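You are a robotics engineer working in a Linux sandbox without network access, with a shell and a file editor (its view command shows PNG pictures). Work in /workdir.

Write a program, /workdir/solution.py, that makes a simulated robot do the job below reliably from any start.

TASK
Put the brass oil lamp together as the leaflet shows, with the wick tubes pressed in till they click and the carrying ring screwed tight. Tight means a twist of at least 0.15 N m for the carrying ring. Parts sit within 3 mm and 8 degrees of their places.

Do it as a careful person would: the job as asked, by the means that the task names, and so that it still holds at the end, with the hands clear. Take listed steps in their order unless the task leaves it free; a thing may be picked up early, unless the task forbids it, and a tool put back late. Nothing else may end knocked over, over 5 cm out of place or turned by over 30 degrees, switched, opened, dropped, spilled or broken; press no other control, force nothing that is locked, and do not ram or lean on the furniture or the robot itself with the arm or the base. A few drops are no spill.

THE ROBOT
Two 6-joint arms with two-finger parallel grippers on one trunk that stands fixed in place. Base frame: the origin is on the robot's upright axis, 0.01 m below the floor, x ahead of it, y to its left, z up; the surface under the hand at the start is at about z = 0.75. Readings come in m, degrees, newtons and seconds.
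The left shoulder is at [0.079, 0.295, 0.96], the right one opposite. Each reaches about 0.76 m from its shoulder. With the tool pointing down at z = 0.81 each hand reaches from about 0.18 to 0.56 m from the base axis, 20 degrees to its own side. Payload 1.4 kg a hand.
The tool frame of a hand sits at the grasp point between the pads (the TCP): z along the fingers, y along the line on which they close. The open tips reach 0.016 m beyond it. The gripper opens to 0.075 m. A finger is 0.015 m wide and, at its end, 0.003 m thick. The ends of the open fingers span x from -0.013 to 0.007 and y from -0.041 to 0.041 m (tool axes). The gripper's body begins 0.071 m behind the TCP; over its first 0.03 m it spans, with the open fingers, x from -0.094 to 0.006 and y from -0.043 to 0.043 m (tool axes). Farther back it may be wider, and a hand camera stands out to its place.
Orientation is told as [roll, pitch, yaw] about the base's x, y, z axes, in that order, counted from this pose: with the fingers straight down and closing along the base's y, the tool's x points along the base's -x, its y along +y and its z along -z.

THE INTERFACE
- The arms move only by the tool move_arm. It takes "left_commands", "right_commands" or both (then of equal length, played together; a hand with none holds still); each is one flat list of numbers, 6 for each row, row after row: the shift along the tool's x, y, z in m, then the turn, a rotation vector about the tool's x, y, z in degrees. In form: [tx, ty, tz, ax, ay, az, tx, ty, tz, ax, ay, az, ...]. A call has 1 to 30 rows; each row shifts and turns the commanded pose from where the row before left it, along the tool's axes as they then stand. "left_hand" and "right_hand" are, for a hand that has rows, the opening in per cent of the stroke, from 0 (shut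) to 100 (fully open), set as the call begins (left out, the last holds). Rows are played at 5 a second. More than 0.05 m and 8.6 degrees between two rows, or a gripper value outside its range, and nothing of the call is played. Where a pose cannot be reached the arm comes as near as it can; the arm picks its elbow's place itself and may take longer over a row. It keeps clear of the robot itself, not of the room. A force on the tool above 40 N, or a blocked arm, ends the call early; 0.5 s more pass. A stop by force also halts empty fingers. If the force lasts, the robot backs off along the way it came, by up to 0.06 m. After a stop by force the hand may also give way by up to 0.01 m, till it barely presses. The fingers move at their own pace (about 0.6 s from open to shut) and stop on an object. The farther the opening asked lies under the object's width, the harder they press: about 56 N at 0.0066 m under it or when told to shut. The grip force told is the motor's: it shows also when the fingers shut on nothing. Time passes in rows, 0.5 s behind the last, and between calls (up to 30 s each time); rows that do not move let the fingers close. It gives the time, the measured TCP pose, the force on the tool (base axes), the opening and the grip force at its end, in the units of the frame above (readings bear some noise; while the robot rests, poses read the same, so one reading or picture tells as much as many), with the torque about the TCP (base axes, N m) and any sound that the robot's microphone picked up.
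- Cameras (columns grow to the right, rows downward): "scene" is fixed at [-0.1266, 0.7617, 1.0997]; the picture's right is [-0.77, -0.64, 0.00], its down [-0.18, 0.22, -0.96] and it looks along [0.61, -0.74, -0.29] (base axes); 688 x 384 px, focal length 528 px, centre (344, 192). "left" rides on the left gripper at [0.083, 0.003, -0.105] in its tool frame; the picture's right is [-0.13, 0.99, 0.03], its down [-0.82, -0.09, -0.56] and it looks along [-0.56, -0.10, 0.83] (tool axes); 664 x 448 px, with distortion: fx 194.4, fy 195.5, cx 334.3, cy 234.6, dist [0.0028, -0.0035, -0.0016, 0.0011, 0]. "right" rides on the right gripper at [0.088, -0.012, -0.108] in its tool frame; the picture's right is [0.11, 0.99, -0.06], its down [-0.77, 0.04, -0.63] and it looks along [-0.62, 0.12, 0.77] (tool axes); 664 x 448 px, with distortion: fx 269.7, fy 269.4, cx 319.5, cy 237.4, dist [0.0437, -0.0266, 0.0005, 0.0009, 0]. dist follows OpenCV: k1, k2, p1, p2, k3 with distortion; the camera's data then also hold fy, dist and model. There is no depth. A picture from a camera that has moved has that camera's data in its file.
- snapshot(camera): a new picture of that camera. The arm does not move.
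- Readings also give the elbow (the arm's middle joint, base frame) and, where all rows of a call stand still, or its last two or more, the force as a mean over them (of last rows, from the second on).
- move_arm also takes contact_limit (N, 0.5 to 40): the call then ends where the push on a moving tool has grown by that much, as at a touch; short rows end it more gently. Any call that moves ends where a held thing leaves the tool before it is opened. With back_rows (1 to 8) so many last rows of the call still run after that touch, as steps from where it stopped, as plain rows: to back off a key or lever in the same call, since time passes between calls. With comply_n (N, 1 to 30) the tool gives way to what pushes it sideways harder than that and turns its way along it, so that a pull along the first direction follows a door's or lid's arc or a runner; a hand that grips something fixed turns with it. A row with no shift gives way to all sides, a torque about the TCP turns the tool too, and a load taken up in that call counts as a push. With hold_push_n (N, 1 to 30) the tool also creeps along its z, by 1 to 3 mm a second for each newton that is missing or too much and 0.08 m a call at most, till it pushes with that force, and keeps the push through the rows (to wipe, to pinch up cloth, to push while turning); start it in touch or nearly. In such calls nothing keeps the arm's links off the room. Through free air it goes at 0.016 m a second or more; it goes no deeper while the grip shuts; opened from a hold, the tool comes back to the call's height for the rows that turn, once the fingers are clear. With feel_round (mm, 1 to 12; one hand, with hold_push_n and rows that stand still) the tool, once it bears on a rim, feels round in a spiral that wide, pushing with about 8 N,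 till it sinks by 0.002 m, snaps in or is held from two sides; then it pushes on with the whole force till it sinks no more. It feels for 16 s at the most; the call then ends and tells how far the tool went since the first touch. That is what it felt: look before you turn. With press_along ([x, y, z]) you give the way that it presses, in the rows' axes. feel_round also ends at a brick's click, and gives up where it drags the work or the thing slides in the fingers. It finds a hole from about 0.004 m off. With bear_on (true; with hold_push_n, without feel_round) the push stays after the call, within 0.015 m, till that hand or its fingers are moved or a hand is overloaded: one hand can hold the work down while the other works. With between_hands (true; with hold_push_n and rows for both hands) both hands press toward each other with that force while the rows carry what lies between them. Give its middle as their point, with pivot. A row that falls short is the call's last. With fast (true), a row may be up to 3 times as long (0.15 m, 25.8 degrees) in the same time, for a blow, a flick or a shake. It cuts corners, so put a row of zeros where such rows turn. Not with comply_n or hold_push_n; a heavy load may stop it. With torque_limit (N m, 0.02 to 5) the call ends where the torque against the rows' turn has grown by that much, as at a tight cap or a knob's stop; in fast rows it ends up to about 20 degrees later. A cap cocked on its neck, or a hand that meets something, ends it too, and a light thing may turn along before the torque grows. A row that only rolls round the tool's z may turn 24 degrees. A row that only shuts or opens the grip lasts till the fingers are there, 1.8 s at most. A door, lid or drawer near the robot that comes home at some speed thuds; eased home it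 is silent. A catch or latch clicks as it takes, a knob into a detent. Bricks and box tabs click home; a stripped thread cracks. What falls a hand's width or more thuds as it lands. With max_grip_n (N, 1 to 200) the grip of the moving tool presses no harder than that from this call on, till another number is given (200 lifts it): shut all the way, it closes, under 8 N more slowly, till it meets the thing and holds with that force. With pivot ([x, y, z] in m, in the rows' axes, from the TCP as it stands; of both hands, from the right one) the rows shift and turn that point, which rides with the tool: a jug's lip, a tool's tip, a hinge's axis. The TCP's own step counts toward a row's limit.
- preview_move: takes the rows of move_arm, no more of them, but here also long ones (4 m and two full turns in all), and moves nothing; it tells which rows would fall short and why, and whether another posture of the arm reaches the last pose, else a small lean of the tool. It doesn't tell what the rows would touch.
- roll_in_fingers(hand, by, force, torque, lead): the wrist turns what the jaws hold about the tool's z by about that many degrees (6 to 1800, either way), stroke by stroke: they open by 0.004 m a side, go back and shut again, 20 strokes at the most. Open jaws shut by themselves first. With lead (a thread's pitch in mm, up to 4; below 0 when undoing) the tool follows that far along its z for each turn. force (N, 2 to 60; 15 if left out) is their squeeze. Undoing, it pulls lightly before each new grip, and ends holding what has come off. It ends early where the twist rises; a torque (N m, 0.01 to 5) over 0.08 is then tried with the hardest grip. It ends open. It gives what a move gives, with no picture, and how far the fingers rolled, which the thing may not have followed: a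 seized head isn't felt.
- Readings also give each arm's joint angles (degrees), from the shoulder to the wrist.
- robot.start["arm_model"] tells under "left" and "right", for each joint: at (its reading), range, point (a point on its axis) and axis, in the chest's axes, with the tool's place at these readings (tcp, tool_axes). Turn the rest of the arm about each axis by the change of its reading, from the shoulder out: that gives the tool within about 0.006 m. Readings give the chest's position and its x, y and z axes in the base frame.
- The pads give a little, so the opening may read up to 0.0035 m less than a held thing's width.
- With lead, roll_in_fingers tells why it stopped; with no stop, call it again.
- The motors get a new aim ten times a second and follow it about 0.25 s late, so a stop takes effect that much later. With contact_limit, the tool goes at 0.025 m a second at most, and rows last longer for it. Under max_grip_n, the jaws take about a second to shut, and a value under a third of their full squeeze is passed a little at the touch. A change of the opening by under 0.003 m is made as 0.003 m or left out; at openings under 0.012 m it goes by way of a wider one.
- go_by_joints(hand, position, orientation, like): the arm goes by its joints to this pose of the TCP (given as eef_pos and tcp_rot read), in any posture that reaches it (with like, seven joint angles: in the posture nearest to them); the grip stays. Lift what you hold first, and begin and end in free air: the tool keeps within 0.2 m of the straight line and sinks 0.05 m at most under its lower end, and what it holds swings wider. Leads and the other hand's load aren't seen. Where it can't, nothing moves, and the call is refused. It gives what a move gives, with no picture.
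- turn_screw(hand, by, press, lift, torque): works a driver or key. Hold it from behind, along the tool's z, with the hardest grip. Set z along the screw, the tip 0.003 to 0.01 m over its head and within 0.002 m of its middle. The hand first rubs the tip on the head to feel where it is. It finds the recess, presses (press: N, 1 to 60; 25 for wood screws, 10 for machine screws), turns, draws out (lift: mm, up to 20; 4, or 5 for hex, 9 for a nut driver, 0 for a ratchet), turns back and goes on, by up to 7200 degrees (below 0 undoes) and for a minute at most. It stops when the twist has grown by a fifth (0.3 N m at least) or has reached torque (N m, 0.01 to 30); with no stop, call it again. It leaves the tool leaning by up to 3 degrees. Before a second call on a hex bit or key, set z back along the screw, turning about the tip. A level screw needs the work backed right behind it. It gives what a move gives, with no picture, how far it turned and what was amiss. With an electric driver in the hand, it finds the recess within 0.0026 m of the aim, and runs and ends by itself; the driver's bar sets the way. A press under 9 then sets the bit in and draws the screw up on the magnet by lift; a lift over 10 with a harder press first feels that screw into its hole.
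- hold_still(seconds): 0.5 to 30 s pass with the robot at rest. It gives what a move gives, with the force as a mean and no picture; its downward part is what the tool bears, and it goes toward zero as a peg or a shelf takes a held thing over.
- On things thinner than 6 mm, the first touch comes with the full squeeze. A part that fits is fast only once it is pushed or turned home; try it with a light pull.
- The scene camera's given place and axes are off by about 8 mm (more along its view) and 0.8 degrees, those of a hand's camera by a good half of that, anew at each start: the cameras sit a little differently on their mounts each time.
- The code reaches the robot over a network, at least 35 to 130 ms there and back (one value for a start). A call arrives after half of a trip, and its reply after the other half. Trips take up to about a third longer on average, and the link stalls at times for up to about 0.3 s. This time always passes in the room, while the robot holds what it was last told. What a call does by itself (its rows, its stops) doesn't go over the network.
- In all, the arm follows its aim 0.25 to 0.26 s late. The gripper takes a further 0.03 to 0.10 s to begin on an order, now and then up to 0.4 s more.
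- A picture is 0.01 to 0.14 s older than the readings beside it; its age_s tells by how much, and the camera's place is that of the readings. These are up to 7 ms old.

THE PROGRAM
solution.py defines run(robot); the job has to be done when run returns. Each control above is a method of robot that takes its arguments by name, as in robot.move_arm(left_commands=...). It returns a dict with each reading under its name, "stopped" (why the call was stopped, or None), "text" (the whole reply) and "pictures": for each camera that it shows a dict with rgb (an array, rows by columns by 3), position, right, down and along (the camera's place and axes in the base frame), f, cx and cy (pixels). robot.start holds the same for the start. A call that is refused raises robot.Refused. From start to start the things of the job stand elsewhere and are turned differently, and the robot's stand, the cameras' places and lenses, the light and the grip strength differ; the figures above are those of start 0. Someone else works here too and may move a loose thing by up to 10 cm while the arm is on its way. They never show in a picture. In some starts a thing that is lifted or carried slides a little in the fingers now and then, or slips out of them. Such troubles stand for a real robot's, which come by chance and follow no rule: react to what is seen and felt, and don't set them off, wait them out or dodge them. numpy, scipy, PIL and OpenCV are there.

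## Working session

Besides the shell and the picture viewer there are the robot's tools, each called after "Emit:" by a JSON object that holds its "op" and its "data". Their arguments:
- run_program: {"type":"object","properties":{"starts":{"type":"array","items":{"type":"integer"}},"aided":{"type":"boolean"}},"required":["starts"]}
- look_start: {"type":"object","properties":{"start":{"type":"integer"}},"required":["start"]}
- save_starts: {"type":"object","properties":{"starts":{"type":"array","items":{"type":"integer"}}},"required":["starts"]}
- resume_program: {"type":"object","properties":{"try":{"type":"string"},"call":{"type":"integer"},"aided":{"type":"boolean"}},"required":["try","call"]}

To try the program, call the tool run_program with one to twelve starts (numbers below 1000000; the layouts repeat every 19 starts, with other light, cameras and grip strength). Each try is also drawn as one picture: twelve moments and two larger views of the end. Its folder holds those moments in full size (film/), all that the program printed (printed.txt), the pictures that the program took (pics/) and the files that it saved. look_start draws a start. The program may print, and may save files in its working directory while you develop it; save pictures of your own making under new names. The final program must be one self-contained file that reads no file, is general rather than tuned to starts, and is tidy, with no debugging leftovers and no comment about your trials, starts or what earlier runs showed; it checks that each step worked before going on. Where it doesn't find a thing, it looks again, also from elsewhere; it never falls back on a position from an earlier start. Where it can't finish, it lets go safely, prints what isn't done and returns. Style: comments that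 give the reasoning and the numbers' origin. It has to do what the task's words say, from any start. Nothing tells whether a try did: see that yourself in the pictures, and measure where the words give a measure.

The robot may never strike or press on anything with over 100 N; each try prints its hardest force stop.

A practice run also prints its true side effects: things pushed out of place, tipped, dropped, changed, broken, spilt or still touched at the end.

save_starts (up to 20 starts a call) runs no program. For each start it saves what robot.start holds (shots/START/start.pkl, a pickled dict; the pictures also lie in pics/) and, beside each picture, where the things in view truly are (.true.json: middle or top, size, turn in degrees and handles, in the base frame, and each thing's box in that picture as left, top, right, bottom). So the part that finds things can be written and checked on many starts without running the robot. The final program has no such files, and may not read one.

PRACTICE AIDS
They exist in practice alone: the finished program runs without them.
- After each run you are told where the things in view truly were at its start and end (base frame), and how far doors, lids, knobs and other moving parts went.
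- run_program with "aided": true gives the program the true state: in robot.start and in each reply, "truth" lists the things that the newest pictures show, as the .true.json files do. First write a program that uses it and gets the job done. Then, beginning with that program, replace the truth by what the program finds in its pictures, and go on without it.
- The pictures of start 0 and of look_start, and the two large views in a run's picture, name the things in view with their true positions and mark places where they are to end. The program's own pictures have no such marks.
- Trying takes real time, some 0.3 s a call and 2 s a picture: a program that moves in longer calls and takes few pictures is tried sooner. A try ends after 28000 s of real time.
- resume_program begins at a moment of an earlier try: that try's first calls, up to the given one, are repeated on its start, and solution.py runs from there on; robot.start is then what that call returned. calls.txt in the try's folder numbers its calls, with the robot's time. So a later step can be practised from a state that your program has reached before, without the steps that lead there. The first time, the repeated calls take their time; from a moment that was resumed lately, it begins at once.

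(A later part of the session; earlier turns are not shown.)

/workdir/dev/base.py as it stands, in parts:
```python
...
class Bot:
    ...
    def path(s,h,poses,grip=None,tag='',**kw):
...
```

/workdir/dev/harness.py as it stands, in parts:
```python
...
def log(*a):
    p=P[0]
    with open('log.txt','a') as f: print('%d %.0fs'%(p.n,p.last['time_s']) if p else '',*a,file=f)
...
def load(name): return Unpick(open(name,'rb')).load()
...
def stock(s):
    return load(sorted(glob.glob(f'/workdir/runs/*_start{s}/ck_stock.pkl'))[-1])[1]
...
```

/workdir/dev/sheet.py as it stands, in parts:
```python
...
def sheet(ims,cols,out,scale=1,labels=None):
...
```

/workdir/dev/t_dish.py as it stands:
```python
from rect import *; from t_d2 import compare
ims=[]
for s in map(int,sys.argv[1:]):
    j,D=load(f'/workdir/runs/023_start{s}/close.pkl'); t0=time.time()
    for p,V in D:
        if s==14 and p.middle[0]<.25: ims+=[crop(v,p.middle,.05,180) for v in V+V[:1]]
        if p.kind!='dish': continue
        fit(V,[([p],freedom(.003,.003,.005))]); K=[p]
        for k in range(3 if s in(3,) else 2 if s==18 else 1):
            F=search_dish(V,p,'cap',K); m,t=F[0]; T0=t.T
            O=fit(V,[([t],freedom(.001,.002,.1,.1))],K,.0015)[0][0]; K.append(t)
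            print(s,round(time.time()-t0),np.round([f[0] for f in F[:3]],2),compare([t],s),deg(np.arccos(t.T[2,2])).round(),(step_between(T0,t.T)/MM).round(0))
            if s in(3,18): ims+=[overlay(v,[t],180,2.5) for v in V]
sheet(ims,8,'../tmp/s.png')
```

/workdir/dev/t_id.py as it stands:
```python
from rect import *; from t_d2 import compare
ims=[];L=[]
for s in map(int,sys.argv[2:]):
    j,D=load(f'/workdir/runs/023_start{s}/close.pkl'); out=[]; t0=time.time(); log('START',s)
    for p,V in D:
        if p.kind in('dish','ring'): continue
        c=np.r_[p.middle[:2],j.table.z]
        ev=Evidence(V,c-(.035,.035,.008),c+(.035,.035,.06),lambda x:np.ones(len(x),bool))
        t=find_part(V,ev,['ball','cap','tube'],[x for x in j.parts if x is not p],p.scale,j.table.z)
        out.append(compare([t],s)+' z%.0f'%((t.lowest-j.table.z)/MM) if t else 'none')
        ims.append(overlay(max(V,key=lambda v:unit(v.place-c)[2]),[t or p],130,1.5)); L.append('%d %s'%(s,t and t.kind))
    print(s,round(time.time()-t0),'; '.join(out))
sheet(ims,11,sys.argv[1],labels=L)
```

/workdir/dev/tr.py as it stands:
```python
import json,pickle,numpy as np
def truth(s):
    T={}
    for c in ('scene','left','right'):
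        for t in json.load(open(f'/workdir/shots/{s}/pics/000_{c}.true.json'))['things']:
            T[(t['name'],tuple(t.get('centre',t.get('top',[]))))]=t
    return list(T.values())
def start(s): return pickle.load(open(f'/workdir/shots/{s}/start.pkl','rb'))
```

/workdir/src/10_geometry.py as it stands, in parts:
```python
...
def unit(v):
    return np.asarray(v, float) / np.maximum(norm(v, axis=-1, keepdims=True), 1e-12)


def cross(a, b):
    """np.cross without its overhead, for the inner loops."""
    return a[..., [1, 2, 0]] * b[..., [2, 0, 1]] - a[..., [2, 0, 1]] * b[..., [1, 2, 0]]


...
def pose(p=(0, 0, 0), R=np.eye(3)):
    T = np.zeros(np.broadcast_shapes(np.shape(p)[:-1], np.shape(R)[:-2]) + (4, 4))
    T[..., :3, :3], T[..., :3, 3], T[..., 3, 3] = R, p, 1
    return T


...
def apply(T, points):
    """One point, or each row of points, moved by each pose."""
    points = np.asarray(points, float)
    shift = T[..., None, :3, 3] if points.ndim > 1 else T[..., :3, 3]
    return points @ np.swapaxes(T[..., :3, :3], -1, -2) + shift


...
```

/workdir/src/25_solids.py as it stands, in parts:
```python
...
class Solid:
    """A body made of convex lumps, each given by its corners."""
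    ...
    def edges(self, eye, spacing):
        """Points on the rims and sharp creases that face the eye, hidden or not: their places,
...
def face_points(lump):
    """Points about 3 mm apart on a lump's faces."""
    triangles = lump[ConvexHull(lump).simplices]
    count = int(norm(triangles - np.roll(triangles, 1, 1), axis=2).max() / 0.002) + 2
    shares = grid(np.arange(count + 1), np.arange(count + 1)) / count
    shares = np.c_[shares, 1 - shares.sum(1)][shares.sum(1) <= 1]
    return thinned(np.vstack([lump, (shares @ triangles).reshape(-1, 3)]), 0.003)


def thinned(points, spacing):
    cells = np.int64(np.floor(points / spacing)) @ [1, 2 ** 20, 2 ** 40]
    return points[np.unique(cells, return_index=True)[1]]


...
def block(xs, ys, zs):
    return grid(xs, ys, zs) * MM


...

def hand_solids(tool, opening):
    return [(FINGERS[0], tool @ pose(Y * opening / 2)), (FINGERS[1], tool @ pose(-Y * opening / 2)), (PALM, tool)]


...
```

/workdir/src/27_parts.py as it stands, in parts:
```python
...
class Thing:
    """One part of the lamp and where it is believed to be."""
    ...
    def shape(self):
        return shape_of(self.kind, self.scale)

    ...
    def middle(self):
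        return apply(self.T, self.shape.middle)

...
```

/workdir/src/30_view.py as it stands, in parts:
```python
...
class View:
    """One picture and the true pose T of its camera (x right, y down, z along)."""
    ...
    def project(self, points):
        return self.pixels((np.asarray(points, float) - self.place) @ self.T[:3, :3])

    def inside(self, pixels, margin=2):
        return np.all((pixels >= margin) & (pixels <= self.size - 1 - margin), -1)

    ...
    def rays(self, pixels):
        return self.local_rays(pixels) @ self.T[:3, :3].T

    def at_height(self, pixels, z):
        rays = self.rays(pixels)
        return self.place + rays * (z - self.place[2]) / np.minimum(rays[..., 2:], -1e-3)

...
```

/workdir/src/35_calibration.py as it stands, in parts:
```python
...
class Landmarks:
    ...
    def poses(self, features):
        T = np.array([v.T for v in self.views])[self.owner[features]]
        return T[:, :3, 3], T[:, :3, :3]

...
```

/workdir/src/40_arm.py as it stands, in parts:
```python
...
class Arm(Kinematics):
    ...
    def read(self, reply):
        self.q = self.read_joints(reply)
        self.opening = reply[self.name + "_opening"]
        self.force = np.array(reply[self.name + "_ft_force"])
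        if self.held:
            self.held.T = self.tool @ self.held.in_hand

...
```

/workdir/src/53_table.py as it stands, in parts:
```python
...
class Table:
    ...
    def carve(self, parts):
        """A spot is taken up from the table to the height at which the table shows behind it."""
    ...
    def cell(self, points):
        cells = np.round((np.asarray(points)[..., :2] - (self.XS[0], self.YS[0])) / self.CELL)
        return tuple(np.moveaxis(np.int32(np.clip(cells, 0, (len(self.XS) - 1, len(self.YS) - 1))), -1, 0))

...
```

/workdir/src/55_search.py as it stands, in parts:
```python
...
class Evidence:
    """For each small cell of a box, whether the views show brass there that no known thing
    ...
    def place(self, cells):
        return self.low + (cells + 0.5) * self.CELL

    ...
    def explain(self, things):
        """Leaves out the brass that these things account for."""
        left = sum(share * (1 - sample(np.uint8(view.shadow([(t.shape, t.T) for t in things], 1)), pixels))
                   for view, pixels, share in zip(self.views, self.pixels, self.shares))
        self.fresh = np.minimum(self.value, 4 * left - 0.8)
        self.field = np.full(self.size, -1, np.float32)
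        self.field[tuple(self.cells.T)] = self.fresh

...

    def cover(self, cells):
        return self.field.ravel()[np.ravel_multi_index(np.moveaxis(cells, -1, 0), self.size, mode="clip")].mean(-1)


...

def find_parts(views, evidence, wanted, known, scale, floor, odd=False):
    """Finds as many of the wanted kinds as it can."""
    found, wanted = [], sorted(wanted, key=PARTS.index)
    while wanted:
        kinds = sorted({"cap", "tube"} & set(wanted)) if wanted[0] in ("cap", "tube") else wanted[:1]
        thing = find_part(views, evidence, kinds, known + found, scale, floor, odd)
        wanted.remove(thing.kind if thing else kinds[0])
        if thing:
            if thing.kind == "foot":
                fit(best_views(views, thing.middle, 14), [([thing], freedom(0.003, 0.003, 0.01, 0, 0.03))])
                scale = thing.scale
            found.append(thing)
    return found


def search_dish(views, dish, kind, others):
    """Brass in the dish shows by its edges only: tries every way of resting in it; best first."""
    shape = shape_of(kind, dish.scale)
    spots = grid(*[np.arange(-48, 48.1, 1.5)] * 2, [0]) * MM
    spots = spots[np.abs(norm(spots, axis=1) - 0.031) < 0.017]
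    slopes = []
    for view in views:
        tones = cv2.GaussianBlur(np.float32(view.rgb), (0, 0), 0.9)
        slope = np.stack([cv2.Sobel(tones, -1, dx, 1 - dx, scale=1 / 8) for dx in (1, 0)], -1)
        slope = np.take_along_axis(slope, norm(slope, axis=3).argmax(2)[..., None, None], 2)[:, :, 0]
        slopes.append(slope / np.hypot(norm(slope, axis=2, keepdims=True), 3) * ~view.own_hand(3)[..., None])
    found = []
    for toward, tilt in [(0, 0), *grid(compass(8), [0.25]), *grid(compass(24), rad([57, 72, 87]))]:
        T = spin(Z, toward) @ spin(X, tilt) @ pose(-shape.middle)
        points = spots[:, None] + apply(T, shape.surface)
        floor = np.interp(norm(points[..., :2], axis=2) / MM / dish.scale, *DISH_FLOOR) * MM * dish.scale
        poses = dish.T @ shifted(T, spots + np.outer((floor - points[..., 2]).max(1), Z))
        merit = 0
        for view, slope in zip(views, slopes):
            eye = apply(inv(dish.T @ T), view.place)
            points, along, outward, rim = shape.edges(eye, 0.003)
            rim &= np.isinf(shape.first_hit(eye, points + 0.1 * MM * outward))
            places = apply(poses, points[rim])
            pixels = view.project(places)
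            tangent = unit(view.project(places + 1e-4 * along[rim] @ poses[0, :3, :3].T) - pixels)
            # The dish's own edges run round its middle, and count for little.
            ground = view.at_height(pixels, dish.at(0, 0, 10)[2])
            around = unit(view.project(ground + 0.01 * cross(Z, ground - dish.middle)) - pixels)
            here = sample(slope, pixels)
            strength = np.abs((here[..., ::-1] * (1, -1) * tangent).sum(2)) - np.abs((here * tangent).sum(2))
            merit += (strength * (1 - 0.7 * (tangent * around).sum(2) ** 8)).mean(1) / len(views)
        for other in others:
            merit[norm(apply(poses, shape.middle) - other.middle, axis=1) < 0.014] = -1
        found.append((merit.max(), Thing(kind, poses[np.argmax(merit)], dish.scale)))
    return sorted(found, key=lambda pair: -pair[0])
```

View /workdir/tmp/s.png

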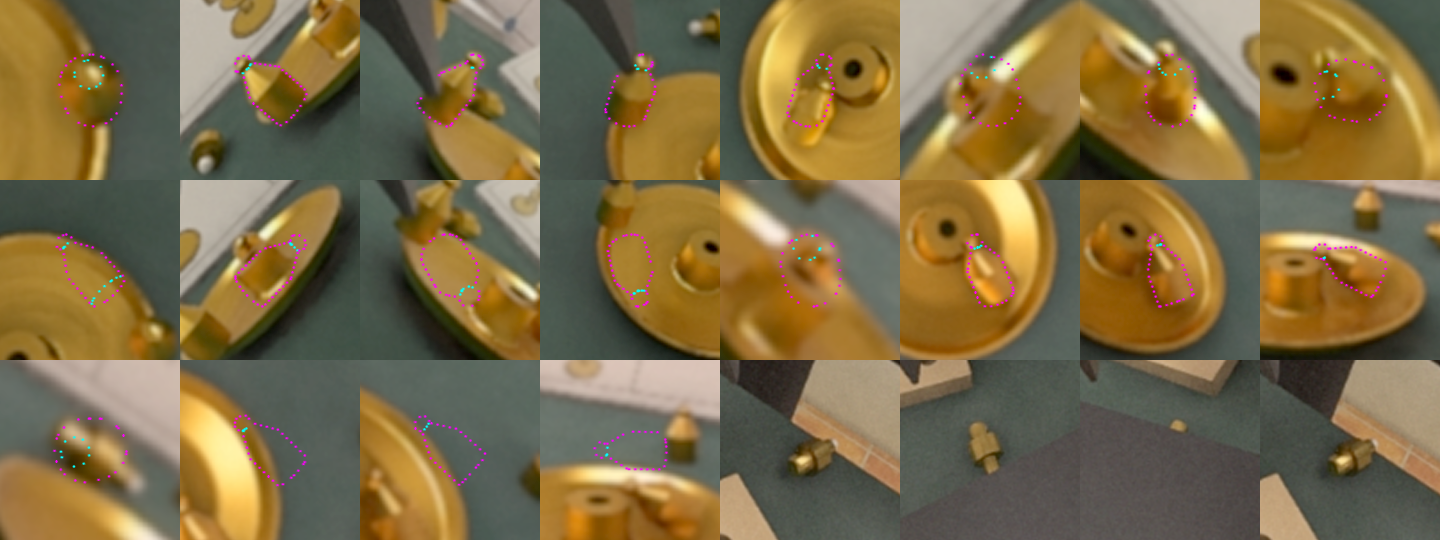

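```bash
cd /workdir/dev; cat > /tmp/q.py <<'E'
import sys; sys.path.insert(0,'/workdir/dev')
from rect import *
j,D=load(f'/workdir/runs/023_start14/close.pkl')
V=[V for p,V in D if p.middle[0]<.25][0]
import tr; sc=View(tr.start(14)['pictures']['scene'])
ims=[]
for v in V[1:]+[sc,j.rig.landmarks.views[9]]:
    im=v.rgb[...,::-1].copy(); im=np.uint8(255*(im/255)**.6)
    for x,z,c in ((.15,.85,(0,0,255)),(.19,.85,(0,255,0)),(.19,.89,(255,0,0)),(.15,.89,(0,255,255))):
        P=np.c_[np.full(101,x),np.linspace(-.5,.5,101),np.full(101,z)]
        for k,p in enumerate(v.project(P)):
            if v.inside(p): cv2.circle(im,tuple(np.int32(p)),1+2*(k%10==0),c,-1)
    ims.append(im); print(v.place)
sheet(ims,2,'/workdir/tmp/s.png',.8)
E
python /tmp/q.py
```

```text
[0.1492 0.2606 0.9109]
[0.1456 0.1685 0.8956]
[-0.182   0.8999  1.6813]
[0.0532 0.1814 1.0844]
```

View /workdir/tmp/s.png

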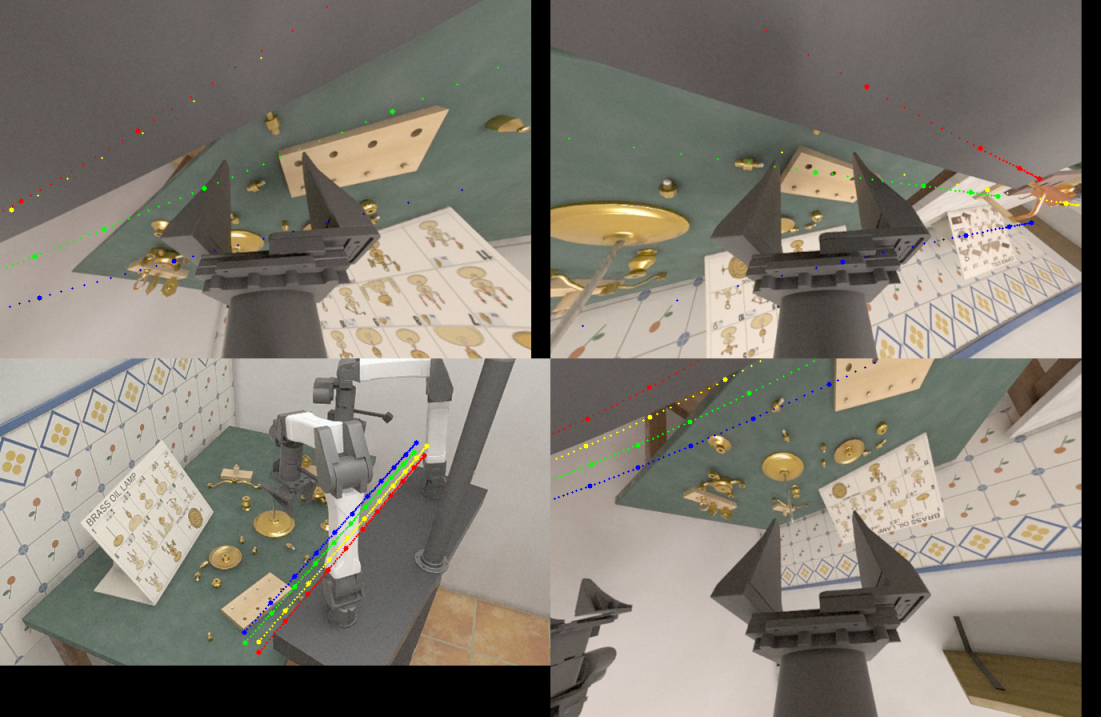

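```bash
cd /workdir
python - <<'E'
p='src/25_solids.py'; s=open(p).read()
s=s.replace('''

def hand_solids''','''STAND = Solid([block((40, 180), (-430, 430), (800, 860))])   # the plate that bears the arms, in the base frame


def hand_solids''',1)
s=s.replace("count = int(norm(triangles - np.roll(triangles, 1, 1), axis=2).max() / 0.002) + 2","count = min(150, int(norm(triangles - np.roll(triangles, 1, 1), axis=2).max() / 0.002) + 2)")
open(p,'w').write(s)

p='src/55_search.py'; s=open(p).read()
s=s.replace("np.arange(-48, 48.1, 1.5)","np.arange(-48, 48.1, 2.0)").replace("points = spots[:, None] + apply(T, shape.surface)","points = spots[:, None] + apply(T, thinned(shape.surface, 0.004))").replace("shape.edges(eye, 0.003)","shape.edges(eye, 0.0035)")
s=s.replace('''            ground = view.at_height(pixels, dish.at(0, 0, 10)[2])
            around = unit(view.project(ground + 0.01 * cross(Z, ground - dish.middle)) - pixels)
''','''            rays = places - view.place
            ground = view.place + rays * (dish.middle - view.place)[2] / rays[..., 2:]
            around = unit(cross(Z, ground - dish.middle) @ slope_of)
''')
s=s.replace('''            tangent = unit(view.project(places + 1e-4 * along[rim] @ poses[0, :3, :3].T) - pixels)
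''','''            slope_of = view.project(dish.middle + 1e-4 * np.eye(3)) - view.project(dish.middle)
            tangent = unit(along[rim] @ poses[0, :3, :3].T @ slope_of)
''')
s=s.replace("** 8)).mean(1) / len(views)","** 8)).mean(1) * unit(view.place - dish.middle)[2] ** 2")
s=s.replace('''    def cover(self''','''    def densest(self):
        """Where most of the brass that is left lies together; None if there is hardly any."""
        mass = ndimage.uniform_filter(np.maximum(self.field + 0.6, 0), 5)
        log('   densest', round(float(mass.max()), 2))
        return self.place(np.array(np.unravel_index(mass.argmax(), mass.shape))) if mass.max() > 0.1 else None

    def cover(self''',1)
a=s.index('def find_parts('); b=s.index('def search_dish')
s=s[:a]+s[b:]
open(p,'w').write(s)
E
cd dev; python t_dish.py 3 18 14 0 11; cat > t_dens.py <<'E'
from rect import *; import tr
for s in [int(a) for a in sys.argv[1:]]:
    b=stock(s); V=b.rig.landmarks.views; tb=b.table; K=[p for p in b.parts if p.kind not in('ball','cap','tube')]; tb.carve(K)
    ev=Evidence(V,np.array([.1,-.85,tb.z-.003]),np.array([.95,.85,tb.z+.045]),lambda p:tb.margin[tb.cell(p)]>.012); out=[]
    for k in range(12):
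        ev.explain(K); p=ev.densest()
        if p is None: break
        m=ndimage.uniform_filter(np.maximum(ev.field + 0.6, 0), 5).max()
        c=min(tr.truth(s),key=lambda x:norm(np.array(x['centre'])-p)); d=norm(p-c['centre'])
        out.append('%.2f %s'%(m,c['name'].split()[-1]+('' if d<.02 else '?%.0f h%.0f'%(d/MM,tb.heights[tb.cell(p)]/MM)))); K.append(Thing('ball',pose(p-.014*Z),1.3))
    print(s,'; '.join(out))
E
(python t_dens.py 0 14 2 10 11 & python t_dens.py 3 5 15 16 17 18; wait)
```

```text
3 4 [0.47 0.43 0.41] cap/ 0.00 70.0 [ -1.  -1.  -2. -24.  34. -22.]
3 8 [0.43 0.38 0.36] cap 0.00 ? 15.0 [-0.  0.  2. 13.  5. -3.]
3 11 [0.33 0.33 0.33] cap/ 0.00 ? 69.0 [  1.  -0.   0.  23. -31.   5.]
18 4 [0.59 0.57 0.54] cap/ 0.00 74.0 [  1.   1.  -1.  -4. -27.  25.]
18 7 [0.4  0.4  0.39] cap/ 0.00 d13 82.0 [  0.  -1.  -2.  67.  60. -67.]
14 4 [0.23 0.19 0.18] cap/ 0.00 ? 56.0 [-1.  0.  0. 17. -0. 10.]
0 4 [0.19 0.19 0.18] cap/ 0.00 ? 52.0 [ -1.  -0.  -2.  -7.  90. -36.]
11 4 [0.43 0.37 0.36] cap/ 0.00 ? 57.0 [  1.  -0.  -2. -12.   4.   7.]
0 1.60 ball; 1.55 tube; 1.54 tube; 1.53 cap; 1.53 cap; 1.52 cap; 1.49 cap; 1.46 tube; 1.24 tube?73 h24; 0.81 baluster?244 h0; 0.19 dish?48 h0; 0.14 dish?132 h0
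14 1.60 ball; 1.46 tube; 1.44 tube?68 h20; 1.39 tube; 1.39 cap; 1.31 cap; 1.20 tube; 1.12 cap; 0.86 cap
2 1.59 ball; 1.51 cap; 1.51 cap; 1.48 cap; 1.47 cap; 1.45 tube; 1.37 tube?50 h20; 1.36 tube; 1.21 tube; 0.61 arm?99 h0; 0.43 dish?110 h0; 0.19 dish?45 h0
10 1.41 tube; 1.40 ball; 1.37 cap; 1.32 cap; 1.28 cap; 0.95 cap?80 h24; 0.60 tube; 0.32 tube; 0.20 dish?45 h0; 0.12 tube?73 h0; 0.11 dish?46 h0; 0.11 arm?25 h0
11 1.57 ball; 1.26 foot?140 h28; 1.22 foot?180 h28; 1.08 cap; 1.02 cap; 0.58 tube; 0.55 tube; 0.47 tube; 0.25 tube
3 1.59 ball; 1.58 tube; 1.49 cap; 1.46 cap; 1.43 tube; 1.37 tube; 1.33 lid?203 h20; 0.19 cap
5 1.52 ball; 1.37 tube; 1.27 tube; 1.15 tube; 1.14 cap; 1.13 cap; 1.12 cap; 1.12 cap?87 h20; 0.98 cap; 0.61 cap?192 h0; 0.44 ball?148 h0; 0.19 dish?44 h0
15 1.48 tube; 1.48 tube; 1.44 ball; 1.37 cap; 1.36 baluster?89 h20; 1.34 cap; 1.30 cap; 1.02 tube; 0.99 cap; 0.18 dish?40 h0
16 1.40 ball; 1.27 cap; 1.26 tube; 1.26 cap; 1.25 cap; 1.19 cap; 0.61 tube; 0.48 baluster?75 h0; 0.29 tube; 0.10 dish?45 h0
17 1.50 ball; 1.50 cap; 1.49 cap; 1.47 cap; 1.40 tube; 1.36 tube; 1.26 tube; 1.18 cap; 1.06 dish?149 h20; 0.26 dish?44 h0
18 1.59 ball; 1.47 tube; 1.41 cap; 1.38 cap?132 h24; 1.36 cap; 1.33 cap; 1.02 tube; 0.74 tube; 0.46 cap?63 h0; 0.39 lid?385 h0; 0.32 cap?41 h0; 0.19 dish?44 h0
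```

```bash
cd /workdir && ls && ls src dev && wc -l src/*.py
```

```text
dev
lg
pics
runs
sh
shots
solution.py
src
start0
tmp
dev:
__pycache__
ba.py
base.py
design.py
harness.py
kin0.py
ld.py
leaf.py
log.txt
mod.py
qs.py
rect.py
reg.py
s_survey.py
sfm.py
sheet.py
t_b1.py
t_c1.py
t_cal.py
t_cal10.py
t_cal2.py
t_cal3.py
t_cal4.py
t_cal5.py
t_cal6.py
t_cal7.py
t_cal8.py
t_cal9.py
t_d1.py
t_d2.py
t_dens.py
t_dish.py
t_f1.py
t_f2.py
t_fric.py
t_fric2.py
t_id.py
t_s1.py
t_shape.py
t_tap.py
tr.py

src:
10_geometry.py
20_kinematics.py
25_solids.py
27_parts.py
30_view.py
35_calibration.py
40_arm.py
45_space.py
50_fitting.py
53_table.py
55_search.py
60_bench.py
65_grips.py
70_job.py
  108 src/10_geometry.py
  150 src/20_kinematics.py
  119 src/25_solids.py
   94 src/27_parts.py
  117 src/30_view.py
  203 src/35_calibration.py
  177 src/40_arm.py
   74 src/45_space.py
  108 src/50_fitting.py
   91 src/53_table.py
  195 src/55_search.py
  121 src/60_bench.py
   55 src/65_grips.py
  129 src/70_job.py
 1741 total
```

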